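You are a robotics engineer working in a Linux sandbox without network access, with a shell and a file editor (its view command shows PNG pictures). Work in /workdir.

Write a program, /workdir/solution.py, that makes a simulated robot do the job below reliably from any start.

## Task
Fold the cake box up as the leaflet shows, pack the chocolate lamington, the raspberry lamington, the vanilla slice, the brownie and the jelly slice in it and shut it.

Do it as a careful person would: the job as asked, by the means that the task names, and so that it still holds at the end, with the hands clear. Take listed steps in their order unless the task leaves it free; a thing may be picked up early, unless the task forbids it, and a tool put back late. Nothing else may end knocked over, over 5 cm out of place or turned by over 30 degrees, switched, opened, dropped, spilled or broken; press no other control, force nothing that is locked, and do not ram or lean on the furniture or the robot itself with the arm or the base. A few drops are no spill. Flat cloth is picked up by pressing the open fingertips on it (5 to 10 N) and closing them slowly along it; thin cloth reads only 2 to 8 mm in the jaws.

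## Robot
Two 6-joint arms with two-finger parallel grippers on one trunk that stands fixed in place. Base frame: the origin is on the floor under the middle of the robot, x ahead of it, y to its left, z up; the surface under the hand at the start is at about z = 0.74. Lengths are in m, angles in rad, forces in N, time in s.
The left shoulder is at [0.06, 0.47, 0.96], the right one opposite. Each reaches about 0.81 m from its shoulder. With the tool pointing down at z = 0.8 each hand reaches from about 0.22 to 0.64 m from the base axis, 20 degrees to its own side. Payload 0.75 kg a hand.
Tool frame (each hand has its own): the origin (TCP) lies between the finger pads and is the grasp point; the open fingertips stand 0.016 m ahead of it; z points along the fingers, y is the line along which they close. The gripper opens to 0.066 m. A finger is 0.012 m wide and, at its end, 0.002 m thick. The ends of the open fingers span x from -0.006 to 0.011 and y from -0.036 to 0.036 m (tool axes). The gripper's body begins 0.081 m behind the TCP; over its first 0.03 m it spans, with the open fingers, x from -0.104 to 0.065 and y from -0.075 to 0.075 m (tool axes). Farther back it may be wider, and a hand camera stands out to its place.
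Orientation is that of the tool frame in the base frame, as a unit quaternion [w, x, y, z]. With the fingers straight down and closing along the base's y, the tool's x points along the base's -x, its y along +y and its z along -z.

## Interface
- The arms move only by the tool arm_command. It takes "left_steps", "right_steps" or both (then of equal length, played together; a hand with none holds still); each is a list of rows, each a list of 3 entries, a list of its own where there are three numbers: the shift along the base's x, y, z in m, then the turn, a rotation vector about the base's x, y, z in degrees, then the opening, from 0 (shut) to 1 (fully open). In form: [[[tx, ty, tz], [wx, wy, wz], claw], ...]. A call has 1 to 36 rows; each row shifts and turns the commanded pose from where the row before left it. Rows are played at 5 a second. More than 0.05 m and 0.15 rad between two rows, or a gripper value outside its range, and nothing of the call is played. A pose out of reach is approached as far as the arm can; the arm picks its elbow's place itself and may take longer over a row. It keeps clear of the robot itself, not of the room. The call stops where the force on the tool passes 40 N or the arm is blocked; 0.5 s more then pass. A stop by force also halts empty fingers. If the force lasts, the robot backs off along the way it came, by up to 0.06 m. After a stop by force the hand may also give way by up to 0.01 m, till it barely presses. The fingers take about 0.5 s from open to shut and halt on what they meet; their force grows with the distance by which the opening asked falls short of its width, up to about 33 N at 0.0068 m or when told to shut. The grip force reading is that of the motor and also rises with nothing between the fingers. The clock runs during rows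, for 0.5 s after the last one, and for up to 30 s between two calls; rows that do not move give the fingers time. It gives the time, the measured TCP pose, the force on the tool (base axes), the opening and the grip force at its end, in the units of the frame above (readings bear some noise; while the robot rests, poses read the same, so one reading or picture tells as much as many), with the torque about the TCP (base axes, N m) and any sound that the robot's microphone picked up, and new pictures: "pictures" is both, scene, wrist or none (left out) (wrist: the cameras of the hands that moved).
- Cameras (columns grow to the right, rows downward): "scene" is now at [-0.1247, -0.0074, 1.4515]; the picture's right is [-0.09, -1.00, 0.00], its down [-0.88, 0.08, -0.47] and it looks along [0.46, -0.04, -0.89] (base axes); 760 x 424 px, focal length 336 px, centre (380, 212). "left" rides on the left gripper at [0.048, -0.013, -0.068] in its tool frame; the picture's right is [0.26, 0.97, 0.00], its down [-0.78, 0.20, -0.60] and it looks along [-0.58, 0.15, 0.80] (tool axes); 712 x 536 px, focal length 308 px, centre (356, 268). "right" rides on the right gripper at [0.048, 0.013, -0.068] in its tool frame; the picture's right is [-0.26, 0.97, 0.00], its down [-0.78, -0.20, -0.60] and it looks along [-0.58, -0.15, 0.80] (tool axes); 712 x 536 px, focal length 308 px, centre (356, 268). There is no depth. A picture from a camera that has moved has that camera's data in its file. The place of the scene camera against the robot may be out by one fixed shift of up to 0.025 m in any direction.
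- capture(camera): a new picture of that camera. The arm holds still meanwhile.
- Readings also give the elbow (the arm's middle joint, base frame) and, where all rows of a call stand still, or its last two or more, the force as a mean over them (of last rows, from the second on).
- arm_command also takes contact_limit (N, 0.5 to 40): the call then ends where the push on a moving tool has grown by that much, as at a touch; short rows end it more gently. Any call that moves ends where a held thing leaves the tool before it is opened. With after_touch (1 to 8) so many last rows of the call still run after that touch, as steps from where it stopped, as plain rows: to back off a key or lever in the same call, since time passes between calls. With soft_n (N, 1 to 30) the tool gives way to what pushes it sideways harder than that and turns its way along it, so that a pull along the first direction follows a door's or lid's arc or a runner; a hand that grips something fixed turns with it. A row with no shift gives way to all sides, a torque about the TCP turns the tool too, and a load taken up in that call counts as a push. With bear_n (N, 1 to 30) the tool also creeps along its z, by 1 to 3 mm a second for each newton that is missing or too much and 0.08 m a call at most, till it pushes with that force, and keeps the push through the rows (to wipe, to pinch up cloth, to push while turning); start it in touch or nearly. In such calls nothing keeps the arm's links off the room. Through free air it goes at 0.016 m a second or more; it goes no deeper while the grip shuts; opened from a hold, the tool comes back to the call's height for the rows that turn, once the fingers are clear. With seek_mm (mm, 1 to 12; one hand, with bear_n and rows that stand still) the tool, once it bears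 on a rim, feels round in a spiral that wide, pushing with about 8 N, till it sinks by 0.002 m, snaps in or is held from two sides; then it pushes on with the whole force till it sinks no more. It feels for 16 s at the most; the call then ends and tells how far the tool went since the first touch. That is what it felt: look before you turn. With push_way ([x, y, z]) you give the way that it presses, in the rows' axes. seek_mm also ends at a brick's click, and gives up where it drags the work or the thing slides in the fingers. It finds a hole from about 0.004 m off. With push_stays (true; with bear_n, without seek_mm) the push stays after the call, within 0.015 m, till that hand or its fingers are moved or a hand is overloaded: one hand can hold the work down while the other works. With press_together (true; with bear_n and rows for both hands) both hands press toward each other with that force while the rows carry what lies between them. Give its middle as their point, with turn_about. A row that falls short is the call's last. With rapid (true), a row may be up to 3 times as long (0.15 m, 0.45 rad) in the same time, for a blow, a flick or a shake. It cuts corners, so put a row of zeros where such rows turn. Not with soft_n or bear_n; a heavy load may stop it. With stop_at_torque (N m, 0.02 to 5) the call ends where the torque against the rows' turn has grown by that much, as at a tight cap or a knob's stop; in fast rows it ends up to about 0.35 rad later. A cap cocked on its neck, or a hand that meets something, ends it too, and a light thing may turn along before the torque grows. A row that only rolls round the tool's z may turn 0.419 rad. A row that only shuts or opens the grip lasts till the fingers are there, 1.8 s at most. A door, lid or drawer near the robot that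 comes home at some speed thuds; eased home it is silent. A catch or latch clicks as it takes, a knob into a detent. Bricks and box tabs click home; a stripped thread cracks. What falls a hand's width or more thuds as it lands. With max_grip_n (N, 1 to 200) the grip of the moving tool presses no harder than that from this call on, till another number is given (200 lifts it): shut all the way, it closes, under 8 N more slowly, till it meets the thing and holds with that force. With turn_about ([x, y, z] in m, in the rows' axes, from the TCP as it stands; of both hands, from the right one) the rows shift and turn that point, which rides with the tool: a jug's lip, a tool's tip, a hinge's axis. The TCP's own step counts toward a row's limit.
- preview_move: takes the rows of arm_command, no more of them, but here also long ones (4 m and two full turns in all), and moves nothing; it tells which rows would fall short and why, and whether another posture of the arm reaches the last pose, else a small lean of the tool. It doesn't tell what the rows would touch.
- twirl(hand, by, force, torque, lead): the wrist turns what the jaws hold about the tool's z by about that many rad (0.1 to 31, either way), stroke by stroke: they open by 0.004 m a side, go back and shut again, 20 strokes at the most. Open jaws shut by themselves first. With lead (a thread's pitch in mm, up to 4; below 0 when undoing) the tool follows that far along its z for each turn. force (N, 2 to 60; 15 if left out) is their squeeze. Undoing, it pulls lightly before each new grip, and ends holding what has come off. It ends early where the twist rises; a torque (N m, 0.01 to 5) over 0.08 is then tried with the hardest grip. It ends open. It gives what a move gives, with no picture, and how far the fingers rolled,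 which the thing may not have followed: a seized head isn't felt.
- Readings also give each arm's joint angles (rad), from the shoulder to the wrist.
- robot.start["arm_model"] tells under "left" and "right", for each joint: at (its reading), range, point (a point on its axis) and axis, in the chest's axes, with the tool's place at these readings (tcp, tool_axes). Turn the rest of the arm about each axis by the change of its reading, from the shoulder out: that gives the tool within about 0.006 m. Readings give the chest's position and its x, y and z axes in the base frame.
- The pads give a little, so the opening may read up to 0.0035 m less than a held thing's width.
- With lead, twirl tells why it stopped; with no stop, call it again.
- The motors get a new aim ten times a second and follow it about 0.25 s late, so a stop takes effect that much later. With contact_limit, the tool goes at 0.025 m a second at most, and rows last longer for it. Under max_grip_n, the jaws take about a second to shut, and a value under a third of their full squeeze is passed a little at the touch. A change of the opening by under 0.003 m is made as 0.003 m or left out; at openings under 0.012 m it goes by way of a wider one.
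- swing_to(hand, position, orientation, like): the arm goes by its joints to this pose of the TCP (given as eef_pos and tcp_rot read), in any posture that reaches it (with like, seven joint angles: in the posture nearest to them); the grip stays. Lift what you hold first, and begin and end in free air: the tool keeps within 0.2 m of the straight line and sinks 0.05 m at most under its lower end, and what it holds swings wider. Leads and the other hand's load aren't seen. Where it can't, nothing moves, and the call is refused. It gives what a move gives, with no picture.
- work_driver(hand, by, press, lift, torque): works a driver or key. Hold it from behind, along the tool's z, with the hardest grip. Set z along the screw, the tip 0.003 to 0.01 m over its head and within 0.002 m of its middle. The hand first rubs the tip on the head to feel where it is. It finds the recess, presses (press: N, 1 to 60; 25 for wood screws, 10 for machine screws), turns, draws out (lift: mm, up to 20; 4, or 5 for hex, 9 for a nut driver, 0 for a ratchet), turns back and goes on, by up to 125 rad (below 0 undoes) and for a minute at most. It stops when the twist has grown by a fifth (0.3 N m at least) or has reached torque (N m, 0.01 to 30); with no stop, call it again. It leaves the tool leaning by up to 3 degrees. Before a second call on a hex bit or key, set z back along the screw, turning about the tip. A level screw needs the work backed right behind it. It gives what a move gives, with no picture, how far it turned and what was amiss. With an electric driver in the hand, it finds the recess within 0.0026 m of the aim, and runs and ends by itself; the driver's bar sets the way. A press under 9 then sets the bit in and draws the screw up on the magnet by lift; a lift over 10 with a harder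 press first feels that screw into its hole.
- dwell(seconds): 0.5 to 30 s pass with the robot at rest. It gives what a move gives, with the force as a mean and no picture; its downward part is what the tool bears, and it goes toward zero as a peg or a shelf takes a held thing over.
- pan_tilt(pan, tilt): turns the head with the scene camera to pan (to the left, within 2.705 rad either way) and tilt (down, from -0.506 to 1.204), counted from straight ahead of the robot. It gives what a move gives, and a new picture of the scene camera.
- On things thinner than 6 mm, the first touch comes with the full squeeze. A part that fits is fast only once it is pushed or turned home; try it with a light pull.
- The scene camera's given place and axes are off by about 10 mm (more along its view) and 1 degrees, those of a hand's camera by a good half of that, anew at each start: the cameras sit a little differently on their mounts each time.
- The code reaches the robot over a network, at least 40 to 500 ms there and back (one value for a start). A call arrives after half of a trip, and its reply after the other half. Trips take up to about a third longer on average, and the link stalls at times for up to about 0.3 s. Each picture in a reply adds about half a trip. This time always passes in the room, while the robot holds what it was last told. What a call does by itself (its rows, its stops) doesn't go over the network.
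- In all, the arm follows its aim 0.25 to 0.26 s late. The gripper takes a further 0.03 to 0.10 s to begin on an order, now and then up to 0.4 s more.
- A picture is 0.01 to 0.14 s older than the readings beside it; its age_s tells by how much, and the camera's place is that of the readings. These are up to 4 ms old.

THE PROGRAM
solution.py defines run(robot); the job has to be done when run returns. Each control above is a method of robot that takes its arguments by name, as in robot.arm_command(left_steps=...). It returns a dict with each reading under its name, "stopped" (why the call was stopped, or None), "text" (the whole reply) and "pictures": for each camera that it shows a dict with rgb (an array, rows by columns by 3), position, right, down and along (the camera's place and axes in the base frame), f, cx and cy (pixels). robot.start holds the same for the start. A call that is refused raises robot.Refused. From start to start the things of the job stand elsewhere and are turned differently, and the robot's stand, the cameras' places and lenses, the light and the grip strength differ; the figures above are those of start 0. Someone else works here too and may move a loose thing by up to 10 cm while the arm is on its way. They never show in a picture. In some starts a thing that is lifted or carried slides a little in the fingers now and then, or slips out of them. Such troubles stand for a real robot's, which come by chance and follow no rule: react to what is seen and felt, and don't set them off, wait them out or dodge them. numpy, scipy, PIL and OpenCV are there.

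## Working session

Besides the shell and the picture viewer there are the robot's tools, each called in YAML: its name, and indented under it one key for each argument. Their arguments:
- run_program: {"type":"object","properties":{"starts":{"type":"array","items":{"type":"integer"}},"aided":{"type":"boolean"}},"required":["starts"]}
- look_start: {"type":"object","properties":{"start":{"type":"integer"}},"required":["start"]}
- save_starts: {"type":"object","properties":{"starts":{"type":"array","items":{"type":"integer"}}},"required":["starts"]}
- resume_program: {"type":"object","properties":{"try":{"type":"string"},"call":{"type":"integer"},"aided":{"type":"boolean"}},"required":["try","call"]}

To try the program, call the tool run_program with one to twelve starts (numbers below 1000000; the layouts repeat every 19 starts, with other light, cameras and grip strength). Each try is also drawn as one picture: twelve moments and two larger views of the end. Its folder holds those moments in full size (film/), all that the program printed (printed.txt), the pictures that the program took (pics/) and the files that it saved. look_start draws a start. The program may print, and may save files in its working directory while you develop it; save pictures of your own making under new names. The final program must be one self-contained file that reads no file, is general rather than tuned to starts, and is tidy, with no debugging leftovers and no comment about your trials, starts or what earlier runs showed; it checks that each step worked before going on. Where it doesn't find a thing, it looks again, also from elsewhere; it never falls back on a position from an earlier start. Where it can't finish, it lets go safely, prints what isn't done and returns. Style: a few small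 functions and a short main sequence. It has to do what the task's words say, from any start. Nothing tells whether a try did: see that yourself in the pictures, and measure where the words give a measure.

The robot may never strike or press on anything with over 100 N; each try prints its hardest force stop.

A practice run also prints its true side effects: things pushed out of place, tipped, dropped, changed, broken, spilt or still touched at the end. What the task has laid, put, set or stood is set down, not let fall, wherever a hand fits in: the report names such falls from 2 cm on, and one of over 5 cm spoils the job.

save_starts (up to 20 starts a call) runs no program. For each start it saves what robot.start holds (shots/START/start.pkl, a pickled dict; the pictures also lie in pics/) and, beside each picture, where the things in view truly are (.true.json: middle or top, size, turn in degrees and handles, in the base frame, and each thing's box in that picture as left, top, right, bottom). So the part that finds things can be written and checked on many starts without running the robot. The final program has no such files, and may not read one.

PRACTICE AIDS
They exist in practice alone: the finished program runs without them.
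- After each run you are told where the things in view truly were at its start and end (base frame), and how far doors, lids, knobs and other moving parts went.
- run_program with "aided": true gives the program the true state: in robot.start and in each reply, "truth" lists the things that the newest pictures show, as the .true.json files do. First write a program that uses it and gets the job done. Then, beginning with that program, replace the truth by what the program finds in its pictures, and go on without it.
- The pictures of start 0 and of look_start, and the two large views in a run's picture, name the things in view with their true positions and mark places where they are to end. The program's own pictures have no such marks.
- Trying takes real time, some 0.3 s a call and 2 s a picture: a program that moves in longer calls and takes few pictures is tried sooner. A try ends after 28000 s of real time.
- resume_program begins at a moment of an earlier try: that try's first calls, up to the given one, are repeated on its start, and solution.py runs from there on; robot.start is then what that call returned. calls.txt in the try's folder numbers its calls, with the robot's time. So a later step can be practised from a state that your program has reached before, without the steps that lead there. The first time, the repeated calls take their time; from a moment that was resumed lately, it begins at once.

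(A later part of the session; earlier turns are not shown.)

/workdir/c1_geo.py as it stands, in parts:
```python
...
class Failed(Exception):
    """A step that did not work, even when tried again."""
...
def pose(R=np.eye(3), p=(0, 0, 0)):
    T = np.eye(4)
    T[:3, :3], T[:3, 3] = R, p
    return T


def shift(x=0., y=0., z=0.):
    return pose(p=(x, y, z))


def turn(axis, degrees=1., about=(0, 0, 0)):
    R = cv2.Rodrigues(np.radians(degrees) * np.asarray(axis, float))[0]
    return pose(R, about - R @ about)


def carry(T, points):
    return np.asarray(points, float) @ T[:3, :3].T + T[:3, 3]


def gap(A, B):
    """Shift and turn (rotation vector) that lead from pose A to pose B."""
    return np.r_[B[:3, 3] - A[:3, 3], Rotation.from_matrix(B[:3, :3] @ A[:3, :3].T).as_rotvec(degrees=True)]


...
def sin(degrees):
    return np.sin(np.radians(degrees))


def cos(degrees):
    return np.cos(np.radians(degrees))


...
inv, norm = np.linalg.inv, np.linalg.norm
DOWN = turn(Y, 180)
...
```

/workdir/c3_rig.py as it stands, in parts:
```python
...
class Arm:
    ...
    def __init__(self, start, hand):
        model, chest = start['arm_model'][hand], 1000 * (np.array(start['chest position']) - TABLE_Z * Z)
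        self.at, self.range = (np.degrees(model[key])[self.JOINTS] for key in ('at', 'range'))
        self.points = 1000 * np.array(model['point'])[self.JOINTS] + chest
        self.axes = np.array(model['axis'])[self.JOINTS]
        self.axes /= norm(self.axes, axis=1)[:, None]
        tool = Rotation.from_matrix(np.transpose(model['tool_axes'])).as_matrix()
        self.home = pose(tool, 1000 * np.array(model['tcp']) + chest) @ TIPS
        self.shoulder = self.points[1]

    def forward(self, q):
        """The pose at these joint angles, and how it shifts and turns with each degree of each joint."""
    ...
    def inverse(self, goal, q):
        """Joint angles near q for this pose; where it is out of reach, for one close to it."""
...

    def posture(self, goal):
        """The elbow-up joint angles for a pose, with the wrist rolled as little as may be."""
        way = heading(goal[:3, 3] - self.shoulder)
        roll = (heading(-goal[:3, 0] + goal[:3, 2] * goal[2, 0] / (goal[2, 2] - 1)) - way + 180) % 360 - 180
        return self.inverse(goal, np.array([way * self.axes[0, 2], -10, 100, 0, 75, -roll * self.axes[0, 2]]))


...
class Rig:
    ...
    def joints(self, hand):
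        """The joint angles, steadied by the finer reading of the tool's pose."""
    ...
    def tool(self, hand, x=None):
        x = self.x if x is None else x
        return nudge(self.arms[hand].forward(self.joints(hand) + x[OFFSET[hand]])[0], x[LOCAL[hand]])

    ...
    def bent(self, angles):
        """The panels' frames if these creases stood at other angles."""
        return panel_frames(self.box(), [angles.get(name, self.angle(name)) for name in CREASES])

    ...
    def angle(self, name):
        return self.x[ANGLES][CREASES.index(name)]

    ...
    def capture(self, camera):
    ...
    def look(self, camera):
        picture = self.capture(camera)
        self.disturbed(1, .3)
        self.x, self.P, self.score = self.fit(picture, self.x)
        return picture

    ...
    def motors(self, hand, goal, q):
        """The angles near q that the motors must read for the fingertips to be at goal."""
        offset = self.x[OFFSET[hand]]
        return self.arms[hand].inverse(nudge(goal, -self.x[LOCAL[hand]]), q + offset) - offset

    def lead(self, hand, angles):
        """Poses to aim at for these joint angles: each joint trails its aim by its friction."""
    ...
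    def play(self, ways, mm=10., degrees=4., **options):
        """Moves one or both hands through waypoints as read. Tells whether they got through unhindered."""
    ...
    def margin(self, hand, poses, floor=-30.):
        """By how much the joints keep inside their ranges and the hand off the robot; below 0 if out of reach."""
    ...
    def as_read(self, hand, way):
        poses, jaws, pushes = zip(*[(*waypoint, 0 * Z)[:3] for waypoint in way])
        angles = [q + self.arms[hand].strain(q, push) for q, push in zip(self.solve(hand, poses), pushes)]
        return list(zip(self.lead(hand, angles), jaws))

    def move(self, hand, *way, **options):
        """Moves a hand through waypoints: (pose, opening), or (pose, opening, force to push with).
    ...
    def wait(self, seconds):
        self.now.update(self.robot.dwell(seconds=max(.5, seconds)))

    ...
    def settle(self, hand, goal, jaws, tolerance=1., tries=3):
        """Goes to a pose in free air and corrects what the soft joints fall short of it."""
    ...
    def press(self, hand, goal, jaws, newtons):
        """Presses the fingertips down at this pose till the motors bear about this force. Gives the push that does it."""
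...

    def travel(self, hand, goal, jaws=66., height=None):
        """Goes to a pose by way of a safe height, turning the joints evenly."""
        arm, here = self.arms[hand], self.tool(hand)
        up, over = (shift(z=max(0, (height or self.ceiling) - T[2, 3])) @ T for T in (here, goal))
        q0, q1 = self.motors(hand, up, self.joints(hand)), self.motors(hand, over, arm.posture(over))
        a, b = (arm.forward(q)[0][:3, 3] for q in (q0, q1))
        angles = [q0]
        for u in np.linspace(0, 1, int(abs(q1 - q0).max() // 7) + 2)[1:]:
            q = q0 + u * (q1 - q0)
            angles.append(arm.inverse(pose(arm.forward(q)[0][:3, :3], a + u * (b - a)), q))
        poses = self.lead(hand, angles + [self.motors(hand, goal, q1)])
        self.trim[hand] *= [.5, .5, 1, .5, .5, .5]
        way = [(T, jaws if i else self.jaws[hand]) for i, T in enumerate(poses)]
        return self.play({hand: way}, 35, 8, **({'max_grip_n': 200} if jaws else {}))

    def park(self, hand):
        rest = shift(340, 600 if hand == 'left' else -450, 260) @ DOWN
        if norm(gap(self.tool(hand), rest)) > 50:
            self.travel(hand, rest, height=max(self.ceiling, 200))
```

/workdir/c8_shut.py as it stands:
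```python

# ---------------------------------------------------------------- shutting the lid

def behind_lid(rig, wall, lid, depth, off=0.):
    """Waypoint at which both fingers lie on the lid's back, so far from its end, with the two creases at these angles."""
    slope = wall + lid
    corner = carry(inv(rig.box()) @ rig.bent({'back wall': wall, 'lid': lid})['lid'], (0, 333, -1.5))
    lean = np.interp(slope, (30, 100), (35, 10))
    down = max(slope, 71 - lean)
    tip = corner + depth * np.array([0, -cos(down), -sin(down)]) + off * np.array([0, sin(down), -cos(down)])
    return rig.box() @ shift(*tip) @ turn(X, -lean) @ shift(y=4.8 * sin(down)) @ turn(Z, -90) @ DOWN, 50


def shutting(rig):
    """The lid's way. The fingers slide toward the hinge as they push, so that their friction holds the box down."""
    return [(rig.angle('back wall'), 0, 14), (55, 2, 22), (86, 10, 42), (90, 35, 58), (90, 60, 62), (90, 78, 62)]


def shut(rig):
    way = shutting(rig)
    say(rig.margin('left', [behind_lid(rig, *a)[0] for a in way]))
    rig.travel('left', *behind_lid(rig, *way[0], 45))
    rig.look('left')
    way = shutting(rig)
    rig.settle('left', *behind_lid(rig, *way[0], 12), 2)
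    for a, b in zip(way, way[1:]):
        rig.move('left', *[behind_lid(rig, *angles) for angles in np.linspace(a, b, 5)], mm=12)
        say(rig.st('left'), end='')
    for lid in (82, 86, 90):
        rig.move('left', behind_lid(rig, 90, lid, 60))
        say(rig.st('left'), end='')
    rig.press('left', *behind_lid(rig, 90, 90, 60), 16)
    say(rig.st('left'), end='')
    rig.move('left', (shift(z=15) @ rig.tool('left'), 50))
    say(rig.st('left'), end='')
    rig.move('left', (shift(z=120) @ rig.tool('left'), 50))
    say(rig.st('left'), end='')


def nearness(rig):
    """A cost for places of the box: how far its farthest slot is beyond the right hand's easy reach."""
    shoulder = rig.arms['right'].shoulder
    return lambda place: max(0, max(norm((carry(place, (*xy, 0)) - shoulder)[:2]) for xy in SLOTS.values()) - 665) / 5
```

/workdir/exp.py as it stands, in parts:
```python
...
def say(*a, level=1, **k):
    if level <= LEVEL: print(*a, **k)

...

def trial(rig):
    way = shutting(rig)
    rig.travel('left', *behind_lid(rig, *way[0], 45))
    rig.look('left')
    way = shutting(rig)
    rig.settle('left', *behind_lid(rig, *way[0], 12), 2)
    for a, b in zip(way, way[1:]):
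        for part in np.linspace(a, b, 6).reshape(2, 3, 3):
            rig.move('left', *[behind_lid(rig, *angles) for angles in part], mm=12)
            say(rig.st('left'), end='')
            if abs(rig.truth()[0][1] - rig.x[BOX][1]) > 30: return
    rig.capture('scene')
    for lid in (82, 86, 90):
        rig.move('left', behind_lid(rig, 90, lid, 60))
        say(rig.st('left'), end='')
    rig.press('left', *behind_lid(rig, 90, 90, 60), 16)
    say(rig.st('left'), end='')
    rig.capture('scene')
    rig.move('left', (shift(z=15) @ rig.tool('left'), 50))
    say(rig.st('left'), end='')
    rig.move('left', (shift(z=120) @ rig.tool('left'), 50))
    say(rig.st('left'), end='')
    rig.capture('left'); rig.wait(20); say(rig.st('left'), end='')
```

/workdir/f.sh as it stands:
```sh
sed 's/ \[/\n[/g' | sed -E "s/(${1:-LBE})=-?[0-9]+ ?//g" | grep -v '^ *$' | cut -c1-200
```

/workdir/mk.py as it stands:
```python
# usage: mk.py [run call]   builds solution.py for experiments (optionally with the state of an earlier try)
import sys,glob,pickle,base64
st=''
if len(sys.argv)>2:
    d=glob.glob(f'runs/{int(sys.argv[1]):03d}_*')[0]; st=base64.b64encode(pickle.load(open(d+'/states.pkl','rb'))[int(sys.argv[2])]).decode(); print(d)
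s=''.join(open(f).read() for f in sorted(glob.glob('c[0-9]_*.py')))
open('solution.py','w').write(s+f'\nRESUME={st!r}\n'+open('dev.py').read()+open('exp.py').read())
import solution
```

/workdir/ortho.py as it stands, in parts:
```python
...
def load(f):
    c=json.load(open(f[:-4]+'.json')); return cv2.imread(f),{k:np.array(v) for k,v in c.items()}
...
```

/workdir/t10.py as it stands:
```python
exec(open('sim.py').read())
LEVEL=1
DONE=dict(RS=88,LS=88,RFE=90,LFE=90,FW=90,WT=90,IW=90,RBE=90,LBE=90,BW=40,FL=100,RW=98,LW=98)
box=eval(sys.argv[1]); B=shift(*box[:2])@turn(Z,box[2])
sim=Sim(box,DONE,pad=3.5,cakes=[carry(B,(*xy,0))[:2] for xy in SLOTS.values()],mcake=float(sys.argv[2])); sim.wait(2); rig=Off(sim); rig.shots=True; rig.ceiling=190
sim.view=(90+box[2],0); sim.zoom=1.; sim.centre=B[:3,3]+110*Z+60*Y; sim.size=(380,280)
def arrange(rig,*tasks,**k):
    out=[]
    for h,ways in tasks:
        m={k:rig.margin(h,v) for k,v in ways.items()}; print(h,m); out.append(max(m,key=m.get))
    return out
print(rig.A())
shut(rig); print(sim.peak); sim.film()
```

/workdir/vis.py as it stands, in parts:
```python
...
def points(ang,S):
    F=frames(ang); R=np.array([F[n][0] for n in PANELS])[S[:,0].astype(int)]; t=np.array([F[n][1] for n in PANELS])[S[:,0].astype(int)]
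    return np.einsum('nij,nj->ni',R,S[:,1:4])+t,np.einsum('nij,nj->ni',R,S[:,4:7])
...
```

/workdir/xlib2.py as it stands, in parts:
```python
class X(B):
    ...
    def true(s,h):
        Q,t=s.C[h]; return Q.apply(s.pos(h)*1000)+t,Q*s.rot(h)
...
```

```bash
cd /workdir && python3 - <<'E'
s=open('c3_rig.py').read()
s=s.replace("""        self.shoulder = self.points[1]
""","""        self.shoulder = self.points[1]
        self.range[2, 0] = 22       # a straighter elbow adds no reach
""")
s=s.replace('''    def posture(self, goal):''','''    def drawn_in(self, T):
        """This pose, drawn toward the shoulder if the arm would be nearly stretched there."""
        d = carry(T, (-4, 0, -216)) - self.shoulder
        return shift(*d[:2] * min(0, np.sqrt(590 ** 2 - d[2] ** 2) / norm(d[:2]) - 1)) @ T

    def posture(self, goal):''')
a=s.index("    def travel(self"); b=s.index("    def park(self")
s=s[:a]+'''    def travel(self, hand, goal, jaws=66., height=None):
        """Goes to a pose by way of a safe height, turning the joints evenly."""
        arm = self.arms[hand]
        for _ in range(3):
            up, over = (arm.drawn_in(shift(z=max(0, (height or self.ceiling) - T[2, 3])) @ T) for T in (self.tool(hand), goal))
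            q0, q1 = self.motors(hand, up, self.joints(hand)), self.motors(hand, over, arm.posture(over))
            a, b = (arm.forward(q)[0][:3, 3] for q in (q0, q1))
            angles = [q0]
            for u in np.linspace(0, 1, int(abs(q1 - q0).max() // 7) + 2)[1:]:
                q = q0 + u * (q1 - q0)
                angles.append(arm.inverse(arm.drawn_in(pose(arm.forward(q)[0][:3, :3], a + u * (b - a))), q))
            poses = self.lead(hand, angles + [self.motors(hand, goal, q1)])
            self.trim[hand] *= [.5, .5, 1, .5, .5, .5]
            way = [(T, jaws if i else self.jaws[hand]) for i, T in enumerate(poses)]
            if self.play({hand: way}, 35, 8, **({'max_grip_n': 200} if jaws else {})) or norm(gap(self.tool(hand), goal)) < 25:
                return
        raise Failed(f'the way of the {hand} hand is blocked')

'''+s[b:]
open('c3_rig.py','w').write(s)
s=open('c8_shut.py').read()
a=s.index("def shut(rig)"); b=s.index("def nearness")
s=s[:a]+'''def stop_for(rig, lean, off=0.):
    """Pose at which the right fingertips lie on the front wall, so that the box cannot slide."""
    return rig.box() @ shift(0, -99 - 4.8 * cos(lean) - off, 38) @ turn(Z, 90) @ turn(Y, -lean) @ DOWN


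def shut(rig):
    lean = max((32, 42, 52), key=lambda lean: min(15, rig.margin('right', [stop_for(rig, lean)])))
    rig.park('left')
    rig.travel('right', shift(z=60) @ stop_for(rig, lean, 50), height=100)
    rig.look('right')
    rig.settle('right', stop_for(rig, lean, 12), 66, 2)
    rig.move('right', (stop_for(rig, lean), 66))
    say('stop', lean, rig.st('right'), end='')
    rig.travel('left', *behind_lid(rig, *shutting(rig)[0], 45))
    rig.look('left')
    way = shutting(rig)
    rig.settle('left', *behind_lid(rig, *way[0], 12), 2)
    for a, b in zip(way, way[1:]):
        if a[1] == 45:
            rig.move('right', (rig.tool('right') @ shift(z=-80), 66), mm=20)
            rig.park('right')
        rig.move('left', *[behind_lid(rig, *angles) for angles in np.linspace(a, b, 5)], mm=12)
        say(rig.st('left'), end='')
    rig.capture('scene')
    for lid in (82, 86, 90):
        rig.move('left', behind_lid(rig, 90, lid, 50))
        say(rig.st('left'), end='')
    rig.press('left', *behind_lid(rig, 90, 90, 50), 16)
    say(rig.st('left'), end='')
    rig.capture('scene')
    rig.move('left', (shift(z=15) @ rig.tool('left'), 50))
    say(rig.st('left'), end='')
    rig.move('left', (shift(z=120) @ rig.tool('left'), 50))
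    say(rig.st('left'), end='')


'''+s[b:]
s=s.replace("(86, 10, 42), (90, 35, 58), (90, 60, 62), (90, 78, 62)]","(86, 10, 36), (90, 25, 44), (90, 45, 50), (90, 64, 50), (90, 78, 50)]")
open('c8_shut.py','w').write(s)
s=open('exp.py').read()
s=s[:s.index('def trial')]+'''def trial(rig):
    shut(rig)
    rig.capture('left'); rig.wait(20); say(rig.st('left'), end='')
'''
open('exp.py','w').write(s)
E
python3 t10.py '(380,130,0)' .012 | sh f.sh 'RS|LS|RFE|LFE|FW|WT|IW|RBE|LBE'; python3 mk.py 51 637
```

```text
  CLICK
BW=32 FL=100 RW=98 LW=98
stop 32 
[7](-0,-103,38 w66 g0 F-10,-12,5 b0,-0,-0 y0 BW=26 FL=100 RW=98 LW=98 | )
[10](1,224,178 w50 g0 F3,1,-6 b0,-1,-0 y-0 BW=54 LID=5 FL=100 RW=98 LW=98 | Lf-1/LID:1)
[11](4,96,200 w50 g0 F-11,9,0 b-0,-1,-0 y0 BW=83 LID=12 FL=100 RW=98 LW=98 | WT/RFE:1 WT/LFE:1 Lf-1/LID:1)
[12](4,49,181 w50 g0 F-10,10,2 b-0,-1,-0 y0 BW=91 LID=22 FL=100 RW=98 LW=98 | BW/RBE:1 WT/LFE:1 BW/LBE:1 Lf-1/LID:2)
[13](3,10,150 w50 g0 F-9,10,3 b-0,-1,-0 y-0 BW=91 LID=43 FL=100 RW=98 LW=98 | WT/LFE:1 Lf-1/LID:2)
[16](3,-17,114 w50 g0 F-9,11,4 b-0,-1,-0 y-0 BW=91 LID=63 FL=100 RW=98 LW=98 | WT/RFE:1 WT/LFE:1 Lf-1/LID:2)
[17](3,-28,83 w50 g0 F-9,11,5 b-0,-1,-0 y-0 BW=91 LID=77 FL=100 RW=98 LW=98 | WT/RFE:1 BW/RBE:1 WT/LFE:1 BW/LBE:1 Lf-1/LID:2)
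runs/051_start10Traceback (most recent call last):
  File "/workdir/t10.py", line 13, in <module>
    shut(rig); print(sim.peak); sim.film()
    ~~~~^^^^^
  File "<string>", line 1389, in shut
  File "<string>", line 63, in capture
  File "<string>", line 458, in capture
  File "<string>", line 20, in call
AttributeError: 'Sim' object has no attribute 'capture'
```

resume_program:
  try: "051_start10"
  call: 637
  aided: true

```text
start 10: the program ran to its end; ended at 1531 s after 29 calls; force stops 0; side effects: none; picture: runs/053_start10/film.png
truly, at the start (base frame, m): cake box middle [0.409, 0.338, 0.741], turned 4.0 degrees; chocolate lamington middle [0.464, -0.157, 0.764], turned 58.0 degrees; cake box inside top [0.409, 0.34, 0.743], turned 4.0 degrees; raspberry lamington middle [0.505, -0.091, 0.764], turned 58.0 degrees; vanilla slice middle [0.392, -0.112, 0.763], turned 58.0 degrees; brownie middle [0.432, -0.047, 0.762], turned 58.0 degrees; jelly slice middle [0.327, -0.046, 0.763], turned 58.0 degrees; cake box front wall middle [0.418, 0.215, 0.741], turned to -0.0 degrees (shut 90.0, open 0.0); cake box wall top middle [0.42, 0.185, 0.741], turned to -0.0 degrees (shut 90.0, open 0.0); cake box left front ear middle [0.3, 0.207, 0.741], turned to -0.0 degrees (shut 90.0, open 0.0); cake box inner wall middle [0.423, 0.156, 0.741], turned to -0.0 degrees (shut 90.0, open 0.0); cake box left side middle [0.291, 0.329, 0.741], turned to 0.0 degrees (shut 90.0, open 0.0); cake box right front ear middle [0.536, 0.225, 0.741], turned to -0.0 degrees (shut 90.0, open 0.0); cake box right side middle [0.526, 0.347, 0.741], turned to 0.0 degrees (shut 90.0, open 0.0); cake board middle [0.412, -0.08, 0.745], turned 58.0 degrees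; cake box back wall middle [0.399, 0.461, 0.741], turned to -0.0 degrees (shut 90.0, open 0.0)
truly, at the end (base frame, m): cake box middle [0.282, 0.188, 0.741], turned 0.0 degrees; vanilla slice middle [0.282, 0.157, 0.756], turned 1.0 degrees; brownie middle [0.33, 0.162, 0.754], turned 1.0 degrees; jelly slice middle [0.229, 0.164, 0.756], turned 1.0 degrees; cake box lid flap middle [0.282, 0.134, 0.884], turned to 98.0 degrees (shut 90.0, open 0.0); cake box lid middle [0.281, 0.218, 0.849], turned to 60.9 degrees (shut 90.0, open 0.0); cake box left lid wing middle [0.198, 0.202, 0.834], turned to 100.2 degrees (shut 90.0, open 0.0); cake box right lid wing middle [0.368, 0.203, 0.834], turned to 90.7 degrees (shut 90.0, open 0.0); cake box wall top middle [0.282, 0.095, 0.795], turned to 78.5 degrees (shut 90.0, open 0.0); cake box front wall middle [0.282, 0.091, 0.768], turned to 89.6 degrees (shut 90.0, open 0.0); cake box right side middle [0.373, 0.189, 0.768], turned to 89.5 degrees (shut 90.0, open 0.0); cake board middle [0.412, -0.08, 0.745], turned 58.0 degrees; leaflet middle [0.722, 0.198, 0.873], turned -86.0 degrees
truly, parts that move: cake box front wall turns from 90 (shut) to 0 (open) degrees: -0 at the start, -0 to 89.6 on the way, 89.6 at the end; cake box wall top turns from 90 (shut) to 0 (open) degrees: -0 at the start, -0 to 78.5 on the way, 78.5 at the end; cake box left front ear turns from 90 (shut) to 0 (open) degrees: -0 at the start, -0 to -0 on the way, -0 at the end; cake box inner wall turns from 90 (shut) to 0 (open) degrees: -0 at the start, -0 to 100.6 on the way, 100.6 at the end; cake box left side turns from 90 (shut) to 0 (open) degrees: 0 at the start, 0 to 90.5 on the way, 90 at the end; cake box right front ear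 turns from 90 (shut) to 0 (open) degrees: -0 at the start, -0 to -0 on the way, -0 at the end; cake box right side turns from 90 (shut) to 0 (open) degrees: 0 at the start, 0 to 89.5 on the way, 89.5 at the end; cake box back wall turns from 90 (shut) to 0 (open) degrees: -0 at the start, -0 to 90.5 on the way, 82.6 at the end
02:04:39
stop 32  [642](1,-103,37 w66 g0 F-4,-7,2 b-3,0,-1 y0 RS=88 LS=90 RFE=90 LFE=90 RBE=83 LBE=85 FW=90 WT=78 IW=101 BW=21 FL=98 RW=91 LW=100) [647](-0,219,177 w50 g0 F1,1,-4 b-2,-1,-1 y-1 RS=88 LS=90 RFE=90 LFE=90 RBE=83 LBE=85 FW=90 WT=78 IW=101 BW=21 LID=4 FL=98 RW=91 LW=100) [648](0,92,198 w50 g0 F-3,4,0 b-2,0,-1 y-1 RS=88 LS=90 RFE=90 LFE=90 RBE=83 LBE=85 FW=90 WT=78 IW=101 BW=21 LID=9 FL=98 RW=91 LW=100) [649](1,47,176 w50 g0 F-3,4,1 b-2,0,-1 y-1 RS=89 LS=90 RFE=90 LFE=90 RBE=83 LBE=85 FW=90 WT=78 IW=101 BW=21 LID=25 FL=98 RW=91 LW=100) [650](2,10,145 w50 g0 F-2,4,2 b-2,0,-1 y-1 RS=89 LS=90 RFE=90 LFE=90 RBE=83 LBE=85 FW=90 WT=78 IW=101 BW=21 LID=46 FL=98 RW=91 LW=100) [653](2,-16,109 w50 g0 F-3,4,2 b-2,-1,-1 y-1 RS=89 LS=90 RFE=90 LFE=90 RBE=83 LBE=85 FW=90 WT=78 IW=101 BW=90 LID=65 FL=98 RW=91 LW=100) [654](1,-28,78 w50 g0 F-3,4,3 b-2,-1,-1 y-1 RS=89 LS=90 RFE=90 LFE=90 RBE=83 LBE=85 FW=90 WT=78 IW=101 BW=90 LID=80 FL=98 RW=91 LW=100) [656](1,-31,70 w50 g0 F1,-0,5 b-2,-1,-1 y-1 RS=89 LS=90 RFE=90 LFE=90 RBE=83 LBE=85 FW=90 WT=78 IW=101 BW=90 LID=83 FL=98 RW=91 LW=100) [657](1,-32,61 w50 g1 F1,-1,3 b-2,-1,-1 y-1 RS=89 LS=90 RFE=90 LFE=90 RBE=83 LBE=85 FW=90 WT=78 IW=101 BW=90 LID=88 FL=98 RW=91 LW=100) [658](1,-32,52 w50 g0 F0,1,5 b-2,-1,-1 y-1 RS=89 LS=90 RFE=90 LFE=90 RBE=83 LBE=85 FW=90 WT=78 IW=101 BW=90 LID=92 FL=98 RW=91 LW=100) [661](-1,-32,51 w50 g0 F-0,0,22 b-2,-1,-1 y-1 RS=90 LS=90 RFE=90 LFE=90 RBE=83 LBE=85 FW=90 WT=78 IW=101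 BW=90 LID=92 FL=99 RW=91 LW=100) [663](-3,-30,61 w50 g0 F0,-1,-3 b-3,1,-1 y-1 RS=90 LS=90 RFE=90 LFE=90 RBE=83 LBE=85 FW=90 WT=78 IW=101 BW=89 LID=89 FL=98 RW=91 LW=100) [664](-2,-30,175 w50 g0 F1,-0,-5 b-3,1,-1 y-1 RS=90 LS=90 RFE=90 LFE=90 RBE=83 LBE=85 FW=90 WT=78 IW=101 BW=83 LID=61 FL=98 RW=91 LW=100) [666](-1,-31,179 w50 g0 F1,-4,-1 b-3,1,-1 y-1 RS=90 LS=90 RFE=90 LFE=90 RBE=83 LBE=85 FW=90 WT=78 IW=101 BW=83 LID=61 FL=98 RW=91 LW=100)real 86 calls 666
```

View /workdir/runs/053_start10/film.png

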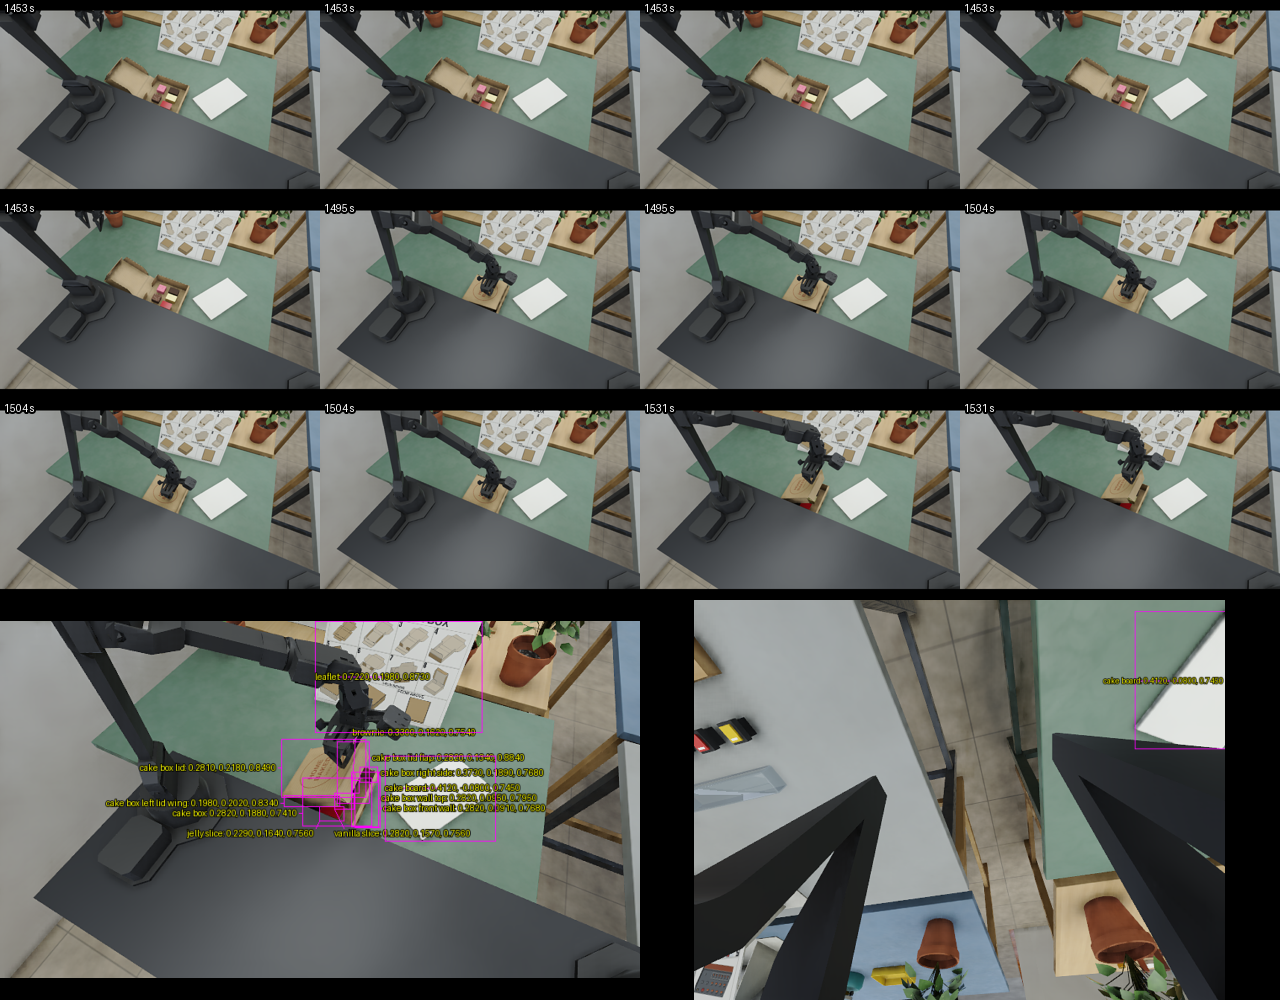

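```bash
cd /workdir && ls runs/053_start10/pics; ls shots/0/pics; python3 - <<'E'
import json
for t in json.load(open('shots/10/pics/000_scene.true.json')) if True else []:
    print(str(t)[:420])
E
```

```text
711_scene.json
711_scene.png
713_right.json
713_right.png
718_left.json
718_left.png
729_scene.json
729_scene.png
736_scene.json
736_scene.png
739_left.json
739_left.png
000_left.json
000_left.png
000_left.true.json
000_right.json
000_right.png
000_right.true.json
000_scene.json
000_scene.png
000_scene.true.json
time_s
things
```

```bash
cd /workdir && ls pics runs/00[1-5]*/pics | head -60; python3 - <<'E'
import json
for t in json.load(open('shots/10/pics/000_scene.true.json'))['things']:
    print(str(t)[:330])
E
```

```text
pics:

runs/002_start4/pics:
000_left.json
000_left.png
000_right.json
000_right.png
000_scene.json
000_scene.png
002_left.json
002_left.png
003_left.json
003_left.png
005_left.json
005_left.png
006_left.json
006_left.png
007_left.json
007_left.png
009_left.json
009_left.png
010_left.json
010_left.png
011_left.json
011_left.png
015_scene.json
015_scene.png

runs/003_start14/pics:
000_left.json
000_left.png
000_right.json
000_right.png
000_scene.json
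000_scene.png
001_left.json
001_left.png
001_right.json
001_right.png
001_scene.json
001_scene.png
002_left.json
002_left.png
002_right.json
002_right.png
002_scene.json
002_scene.png
003_left.json
003_left.png
003_right.json
003_right.png
003_scene.json
003_scene.png
004_left.json
004_left.png
004_right.json
004_right.png
004_scene.json
004_scene.png
005_left.json
{'name': 'cake box', 'centre': [0.409, 0.338, 0.741], 'size': [0.183, 0.193, 0.003], 'yaw': 4.0, 'tilt': 0, 'foot_top_z': [0.74, 0.743], 'box': [311, 115, 407, 187]}
{'name': 'chocolate lamington', 'centre': [0.464, -0.157, 0.764], 'size': [0.044, 0.044, 0.028], 'yaw': 58.0, 'tilt': 0, 'foot_top_z': [0.75, 0.778], 'box': [549, 184, 579, 210]}
{'name': 'cake box inside', 'top': [0.409, 0.34, 0.743], 'size': [0.156, 0.156], 'yaw': 4.0}
{'name': 'raspberry lamington', 'centre': [0.505, -0.091, 0.764], 'size': [0.044, 0.044, 0.028], 'yaw': 58.0, 'tilt': 0, 'foot_top_z': [0.75, 0.778], 'box': [525, 162, 553, 186]}
{'name': 'vanilla slice', 'centre': [0.392, -0.112, 0.763], 'size': [0.036, 0.054, 0.027], 'yaw': 58.0, 'tilt': 0, 'foot_top_z': [0.75, 0.777], 'box': [521, 200, 554, 229]}
{'name': 'brownie', 'centre': [0.432, -0.047, 0.762], 'size': [0.036, 0.054, 0.024], 'yaw': 58.0, 'tilt': 0, 'foot_top_z': [0.75, 0.774], 'box': [498, 178, 528, 203]}
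{'name': 'jelly slice', 'centre': [0.327, -0.046, 0.763], 'size': [0.036, 0.054, 0.026], 'yaw': 58.0, 'tilt': 0, 'foot_top_z': [0.75, 0.776], 'box': [484, 212, 517, 241]}
{'name': 'cake box front wall', 'centre': [0.418, 0.215, 0.741], 'moves': 'turns', 'axis': [-1.0, -0.08, 0.0], 'pivot': [0.416, 0.242, 0.741], 'now': -0.0, 'shut_open': [90.0, 0.0], 'box': [383, 134, 427, 194]}
{'name': 'cake box wall top', 'centre': [0.42, 0.185, 0.741], 'moves': 'turns', 'axis': [-1.0, -0.08, 0.0], 'pivot': [0.42, 0.189, 0.741], 'now': -0.0, 'shut_open': [90.0, 0.0], 'box': [405, 140, 429, 194]}
{'name': 'cake box left front ear', 'centre': [0.3, 0.207, 0.741], 'handles': [[0.313, 0.185, 0.741]], 'moves': 'turns', 'axis': [-1.0, -0.08, 0.0], 'pivot': [0.297, 0.236, 0.741], 'now': -0.0, 'shut_open': [90.0, 0.0], 'box': [374, 188, 405, 209]}
{'name': 'cake box inner wall', 'centre': [0.423, 0.156, 0.741], 'handles': [[0.424, 0.138, 0.741]], 'moves': 'turns', 'axis': [-1.0, -0.08, 0.0], 'pivot': [0.421, 0.182, 0.741], 'now': -0.0, 'shut_open': [90.0, 0.0], 'box': [407, 141, 447, 199]}
{'name': 'cake box left side', 'centre': [0.291, 0.329, 0.741], 'moves': 'turns', 'axis': [-0.08, 1.0, 0.0], 'pivot': [0.317, 0.331, 0.741], 'now': 0.0, 'shut_open': [90.0, 0.0], 'box': [302, 165, 382, 204]}
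{'name': 'cake box right front ear', 'centre': [0.536, 0.225, 0.741], 'handles': [[0.533, 0.202, 0.741]], 'moves': 'turns', 'axis': [-1.0, -0.08, 0.0], 'pivot': [0.534, 0.254, 0.741], 'now': -0.0, 'shut_open': [90.0, 0.0], 'box': [407, 121, 433, 139]}
{'name': 'cake box right side', 'centre': [0.526, 0.347, 0.741], 'moves': 'turns', 'axis': [0.08, -1.0, 0.0], 'pivot': [0.5, 0.345, 0.741], 'now': 0.0, 'shut_open': [90.0, 0.0], 'box': [342, 103, 413, 134]}
{'name': 'cake board', 'centre': [0.412, -0.08, 0.745], 'size': [0.15, 0.27, 0.01], 'yaw': 58.0, 'tilt': 0, 'foot_top_z': [0.74, 0.75], 'box': [456, 160, 587, 261]}
{'name': 'cake box back wall', 'centre': [0.399, 0.461, 0.741], 'moves': 'turns', 'axis': [1.0, 0.08, 0.0], 'pivot': [0.401, 0.434, 0.741], 'now': -0.0, 'shut_open': [90.0, 0.0], 'box': [292, 111, 341, 164]}
```

```bash
cd /workdir && python3 - <<'E'
import glob,cv2,numpy as np
# the hand pictures in which the white leaflet takes the most room
best=[]
for f in glob.glob('runs/00[2-9]*/pics/*_left.png')+glob.glob('runs/00[2-9]*/pics/*_right.png'):
    im=cv2.imread(f); g=im.min(2); e=cv2.Canny(im,80,160)>0
    best.append(((cv2.erode((g>150).astype(np.uint8),np.ones((3,3)))>0).mean()*e.mean(),f))
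best.sort(reverse=True); print(best[:6])
ims=[cv2.rotate(cv2.imread(f),cv2.ROTATE_180) for _,f in best[:4]]
cv2.imwrite('a.png',np.vstack([np.hstack(ims[:2]),np.hstack(ims[2:])]))
E
```

```text
[(np.float64(0.019071715291038724), 'runs/002_start4/pics/003_left.png'), (np.float64(0.016039541769061638), 'runs/003_start14/pics/003_left.png'), (np.float64(0.015553462217986376), 'runs/002_start4/pics/005_left.png'), (np.float64(0.015139442300360443), 'runs/002_start4/pics/006_left.png'), (np.float64(0.013071780426644825), 'runs/002_start4/pics/002_left.png'), (np.float64(0.012340706553418646), 'runs/008_start35/pics/054_right.png')]
```

View /workdir/a.png

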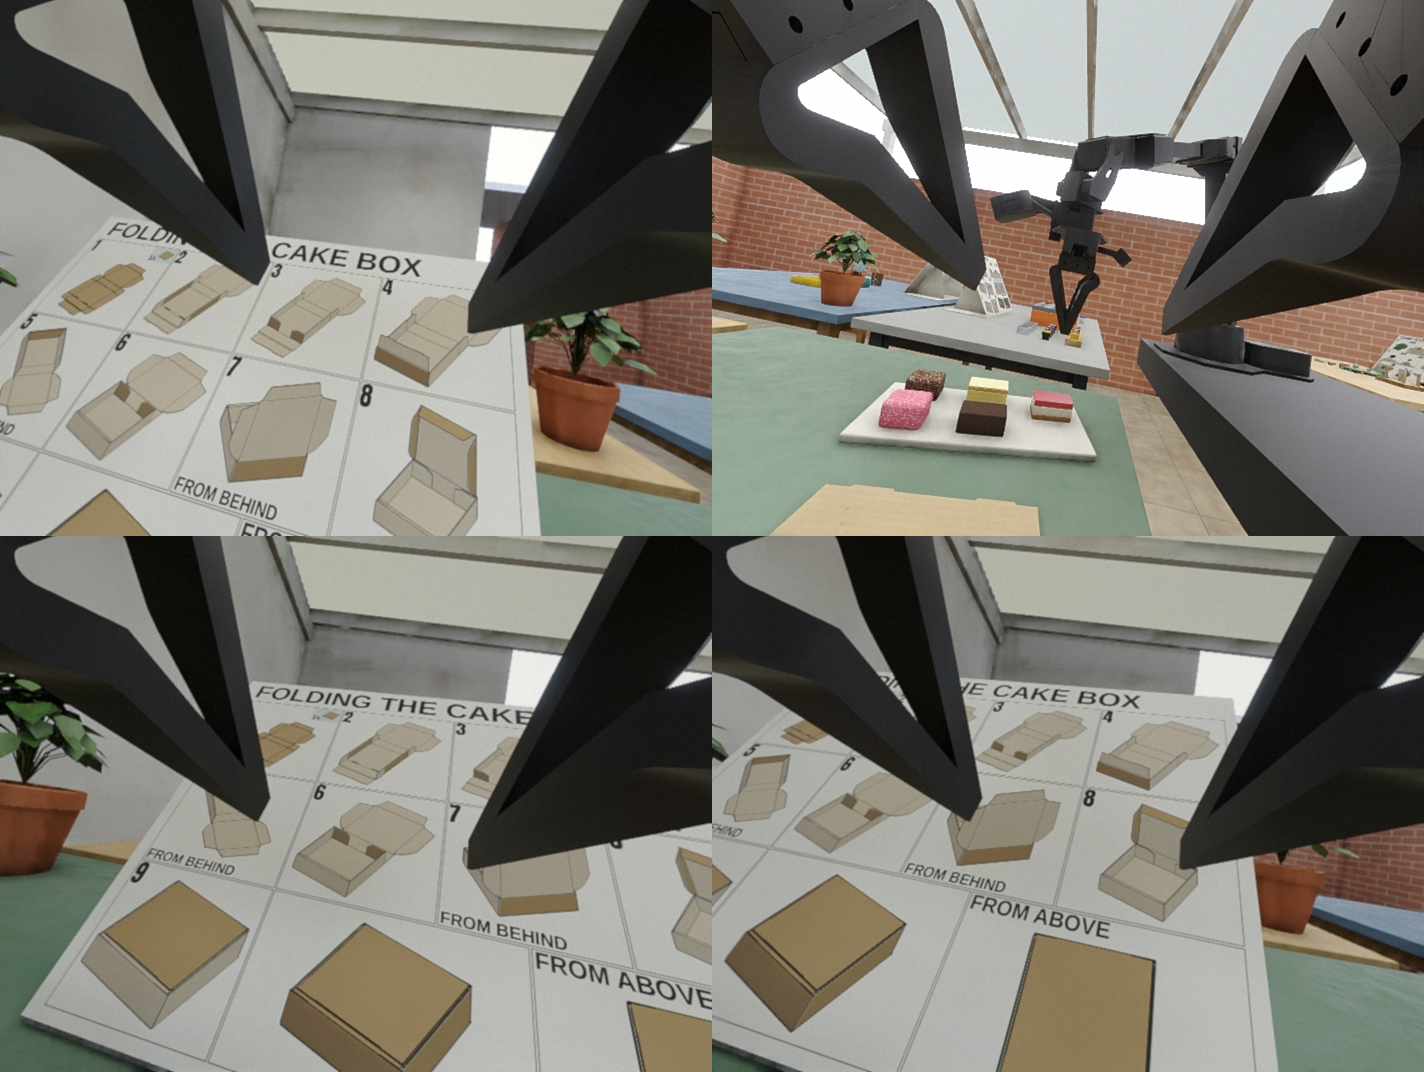

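```bash
cd /workdir
python3 - <<'E'
s=open('c8_shut.py').read()
b=s.index("def nearness")
s='''

# ---------------------------------------------------------------- shutting the lid

def abreast(rig, hand, point, lean):
    """Pose with both fingertips side by side, their upper corners at a point of the box's frame, leaning away from its middle."""
    return rig.box() @ shift(*point) @ turn(Z, 90 if hand == 'right' else -90) @ turn(Y, -lean) @ DOWN @ shift(4.8)


def on_lid(rig, panel, y, off, *angles):
    """A point on the outside of the lid or its flap, with the back wall, the lid and the flap at these angles."""
    frames = rig.bent(dict(zip(('back wall', 'lid', 'lid flap'), angles)))
    return carry(inv(rig.box()) @ frames[panel], (0, y, -1.5 - off))


def behind_lid(rig, wall, lid, depth, off=0.):
    """Pose at which the left fingers lie on the lid's back, so far from its end."""
    down = max(wall + lid, 71 - 35)
    way = np.array([0, -cos(down), -sin(down)])
    return abreast(rig, 'left', on_lid(rig, 'lid', 333, 0, wall, lid) + depth * way + off * np.cross(X, way), 35)


def sweep(rig):
    """The lid's way. The fingers slide toward the hinge as they push, so that their friction holds the box down."""
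    return [(rig.angle('back wall'), 0, 14), (55, 2, 22), (86, 10, 36), (90, 25, 50), (90, 42, 75), (90, 62, 100)]


def shut(rig, along=23):
    lean = 45
    rig.park('left')
    rig.travel('right', abreast(rig, 'right', (0, -150, 100), lean), height=100)
    rig.look('right')
    rig.settle('right', abreast(rig, 'right', (0, -110, 42), lean), 66, 2)
    rig.move('right', (abreast(rig, 'right', (0, -99, 42), lean), 66))
    say('stop', lean, rig.st('right'), end='')
    rig.travel('left', behind_lid(rig, *sweep(rig)[0], 45))
    rig.look('left')
    way = sweep(rig)
    rig.settle('left', behind_lid(rig, *way[0], 12), 66, 2)
    for a, b in zip(way, way[1:]):
        if a[1] == 42:
            rig.move('right', (abreast(rig, 'right', (0, -135, 70), lean), 66))
        rig.move('left', *[(behind_lid(rig, *angles), 66) for angles in np.linspace(a, b, 5)], mm=12)
        say(rig.st('left'), end='')
    rest = rig.angle('lid flap')

    def tucking(lid, flap, off=0.):
        newtons = 4.7 * max(0, flap - rest) / along
        front = abreast(rig, 'right', on_lid(rig, 'lid flap', 333 + along, off, 90, lid, flap), lean)
        push = rig.box()[:3, 1] * newtons * sin(flap + lid - 90)
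        return {'right': (front, 66, push - 1.5 * Z), 'left': (abreast(rig, 'left', (0, 98, 45), 35), 66, -push)}

    rig.settle('right', tucking(62, rest, 8)['right'][0], 66, 1.5)
    rig.move('right', tucking(64, rest + 6)['right'])
    say('touch', rig.st('right'), end='')
    rig.move('left', (behind_lid(rig, 90, 62, 100, 45), 66), (abreast(rig, 'left', (0, 125, 100), 35), 66), mm=20)
    rig.settle('left', abreast(rig, 'left', (0, 112, 45), 35), 66, 2)
    rig.move('left', tucking(64, rest)['left'])
    say('back', rig.st('left'), end='')
    for lid, flap in ((66, 85), (68, 96), (71, 107), (71, 107), (75, 107), (79, 104), (79, 104)):
        goals = tucking(lid, flap)
        rig.play({hand: rig.as_read(hand, [goal]) for hand, goal in goals.items()}, mm=4)
        errors = {hand: gap(rig.tool(hand), goal[0]) for hand, goal in goals.items()}
        for hand in goals:
            rig.trim[hand][:3] += .6 * errors[hand][:3]
        say('\\n', errors['left'][:3], errors['right'][:3], rig.st('right'), end='')
    goals = tucking(79, rest, 0)
    rig.move('right', (shift(*-30 * rig.box()[:3, 1]) @ rig.tool('right'), 66))
    say('let', rig.st('right'), end='')
    rig.trim['left'][:2] = rig.trim['right'][:2] = 0
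    rig.move('left', (abreast(rig, 'left', (0, 125, 50), 35), 66))
    rig.park('right')
    rig.move('left', (abreast(rig, 'left', (0, 125, 110), 35), 66), (abreast(rig, 'left', (0, -30, 120), 10), 66), mm=20)
    rig.move('left', (abreast(rig, 'left', (0, -40, 75), 10), 66))
    say(rig.st('left'), end='')
    rig.press('left', abreast(rig, 'left', (0, -40, 54), 10), 66, 16)
    say(rig.st('left'), end='')
    rig.wait(10)
    rig.move('left', (shift(z=15) @ rig.tool('left'), 66))
    say(rig.st('left'), end='')
    rig.move('left', (shift(z=120) @ rig.tool('left'), 66))
    say(rig.st('left'), end='')


'''+s[b:]
open('c8_shut.py','w').write(s)
E
sed -i 's/FL=100,RW=98,LW=98/FL=float(sys.argv[3]),RW=98,LW=98/; s/sim.zoom=1\.;/sim.zoom=.9;/; s/110\*Z+60\*Y/120*Z/' t10.py
python3 t10.py '(370,150,0)' .02 72 | sh f.sh 'RS|LS|RFE|LFE|FW|WT|IW|RBE|LBE'
```

```text
  CLICK
BW=32 FL=72 RW=98 LW=98
stop 45 
[7](-0,-102,39 w66 g0 F-9,-11,6 b0,-0,-0 y0 BW=26 FL=72 RW=98 LW=98 | )
[10](0,224,176 w66 g0 F3,1,-7 b-0,-1,-0 y0 BW=53 LID=5 FL=72 RW=98 LW=98 | )
[11](2,95,197 w66 g0 F-11,6,3 b0,-1,-0 y0 BW=83 LID=12 FL=72 RW=98 LW=98 | WT/RFE:1 Lf-1/LID:1)
[12](2,49,174 w66 g0 F-11,7,5 b0,-1,-0 y0 BW=91 LID=22 FL=72 RW=98 LW=98 | WT/RFE:1 BW/RBE:1 WT/LFE:1 BW/LBE:1 Lf-1/LID:2)
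[13](2,29,135 w66 g0 F-1,2,10 b0,-1,-0 y0 BW=91 LID=40 FL=72 RW=98 LW=98 | WT/RFE:1 WT/LFE:1 Lf-1/LID:2)
[15](1,24,97 w66 g0 F-1,0,11 b0,-1,-0 y0 BW=91 LID=60 FL=72 RW=98 LW=98 | WT/RFE:1 WT/LFE:1 Lf-1/LID:2)touch 
[20](-1,-90,106 w66 g0 F-9,-13,6 b0,-0,-0 y0 BW=90 LID=64 FL=83 RW=98 LW=98 | WT/RFE:1 WT/LFE:2 Rf-1/FL:2)back 
[23](-0,103,42 w66 g0 F-9,4,8 b0,-0,-0 y0 BW=89 LID=64 FL=83 RW=98 LW=98 | WT/RFE:1 WT/LFE:2 Rf-1/FL:2)
[0.6 0.5 0.4]
[1.1 1.1 6.7] 
[24](-1,-88,100 w66 g0 F-7,-11,6 b0,-0,-0 y0 BW=90 LID=65 FL=90 RW=98 LW=98 | WT/RFE:1 WT/LFE:1 Lf+1/BW:2 Lf-1/BW:1 Rf-1/FL:2)
[0.8 0.9 0.4]
[ 1.7 -1.6  1.1] 
[25](-2,-83,97 w66 g0 F-9,-15,6 b-0,-0,0 y0 BW=90 LID=65 FL=100 RW=98 LW=98 | WT/RFE:2 Lf+1/BW:3 Lf-1/BW:2 Rf+1/FL:1 Rf-1/FL:3)
[ 1.4  2.8 -0.4]
[ 3.1 -3.8 -1.8] 
[26](-3,-78,90 w66 g1 F-8,-16,7 b-1,-2,0 y-0 BW=91 LID=67 FL=115 RW=98 LW=98 | WT/RFE:2 Lf+1/BW:4 Lf-1/BW:2 Rf+1/FL:1 Rf-1/FL:3)
[ 1.7  2.9 -0.6]
[ 3.5 -4.7 -2.6] 
[27](-3,-78,91 w66 g0 F3,-1,5 b-2,-2,1 y-0 BW=90 LID=67 FL=116 RW=98 LW=98 | WT/RFE:2 Lf+1/BW:4 Lf-1/BW:1 Rf+1/FL:1 Rf-1/FL:4)
[ 1.9  3.7 -1.7]
[ 4.9 -2.8  0.4] 
[28](-5,-82,76 w66 g0 F0,-4,7 b-2,-3,1 y-0 BW=91 LID=72 FL=116 RW=98 LW=98 | WT/RFE:3 Lf+1/BW:3 Lf-1/BW:1 Rf-1/FL:3)
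[ 1.4  4.1 -2.4]
[ 5.1 -1.5  1.5] 
[29](-5,-85,62 w66 g0 F0,-3,7 b-2,-3,1 y-1 BW=91 LID=76 FL=113 RW=98 LW=98 | WT/RFE:2 Lf+1/BW:3 Lf-1/BW:1 Rf-1/FL:3)
[ 0.6  3.3 -2.9]
[ 4.3 -2.2 -1.6] 
[30](-4,-85,65 w66 g0 F-1,-3,-4 b-2,-2,1 y-1 BW=90 LID=76 FL=112 RW=98 LW=98 | WT/RFE:1 WT/LFE:1 Lf+1/BW:2 Lf-1/BW:1 Rf-1/FL:3)let 
[31](10,-125,65 w66 g0 F9,10,-5 b-2,-42,-0 y-1 BW=59 LID=39 FL=77 RW=98 LW=98 | WT/RFE:1 WT/LFE:1)
[35](6,-30,107 w66 g2 F-24,28,49 b0,-89,-0 y2 BW=80 LID=55 FL=77 RW=98 LW=97 | base/RFE:8 base/RBE:2 base/LFE:8 base/LBE:2 base/cake0:1 base/cake1:1 RBE/RW:102 RBE/cake1:1 LBE/LW:103 LBE/cake0:1 Lf+1/
[36] force stop
[37](11,-42,104 w66 g0 F-25,31,62 b4,-97,-0 y2 BW=81 LID=57 FL=76 RW=96 LW=95 | base/RFE:5 base/RBE:1 base/LFE:3 base/cake0:2 base/cake1:2 RBE/RW:139 RBE/cake1:2 LBE/LW:139 LBE/cake0:2 Lf+1/LID:35 Lf-
[39](12,-42,114 w66 g0 F1,0,-6 b6,-106,-0 y2 BW=79 LID=50 FL=76 RW=92 LW=91 | )
[40](9,-44,230 w66 g0 F2,-1,-5 b6,-110,-0 y2 BW=60 LID=43 FL=76 RW=92 LW=91 | WT/RFE:1){}
```

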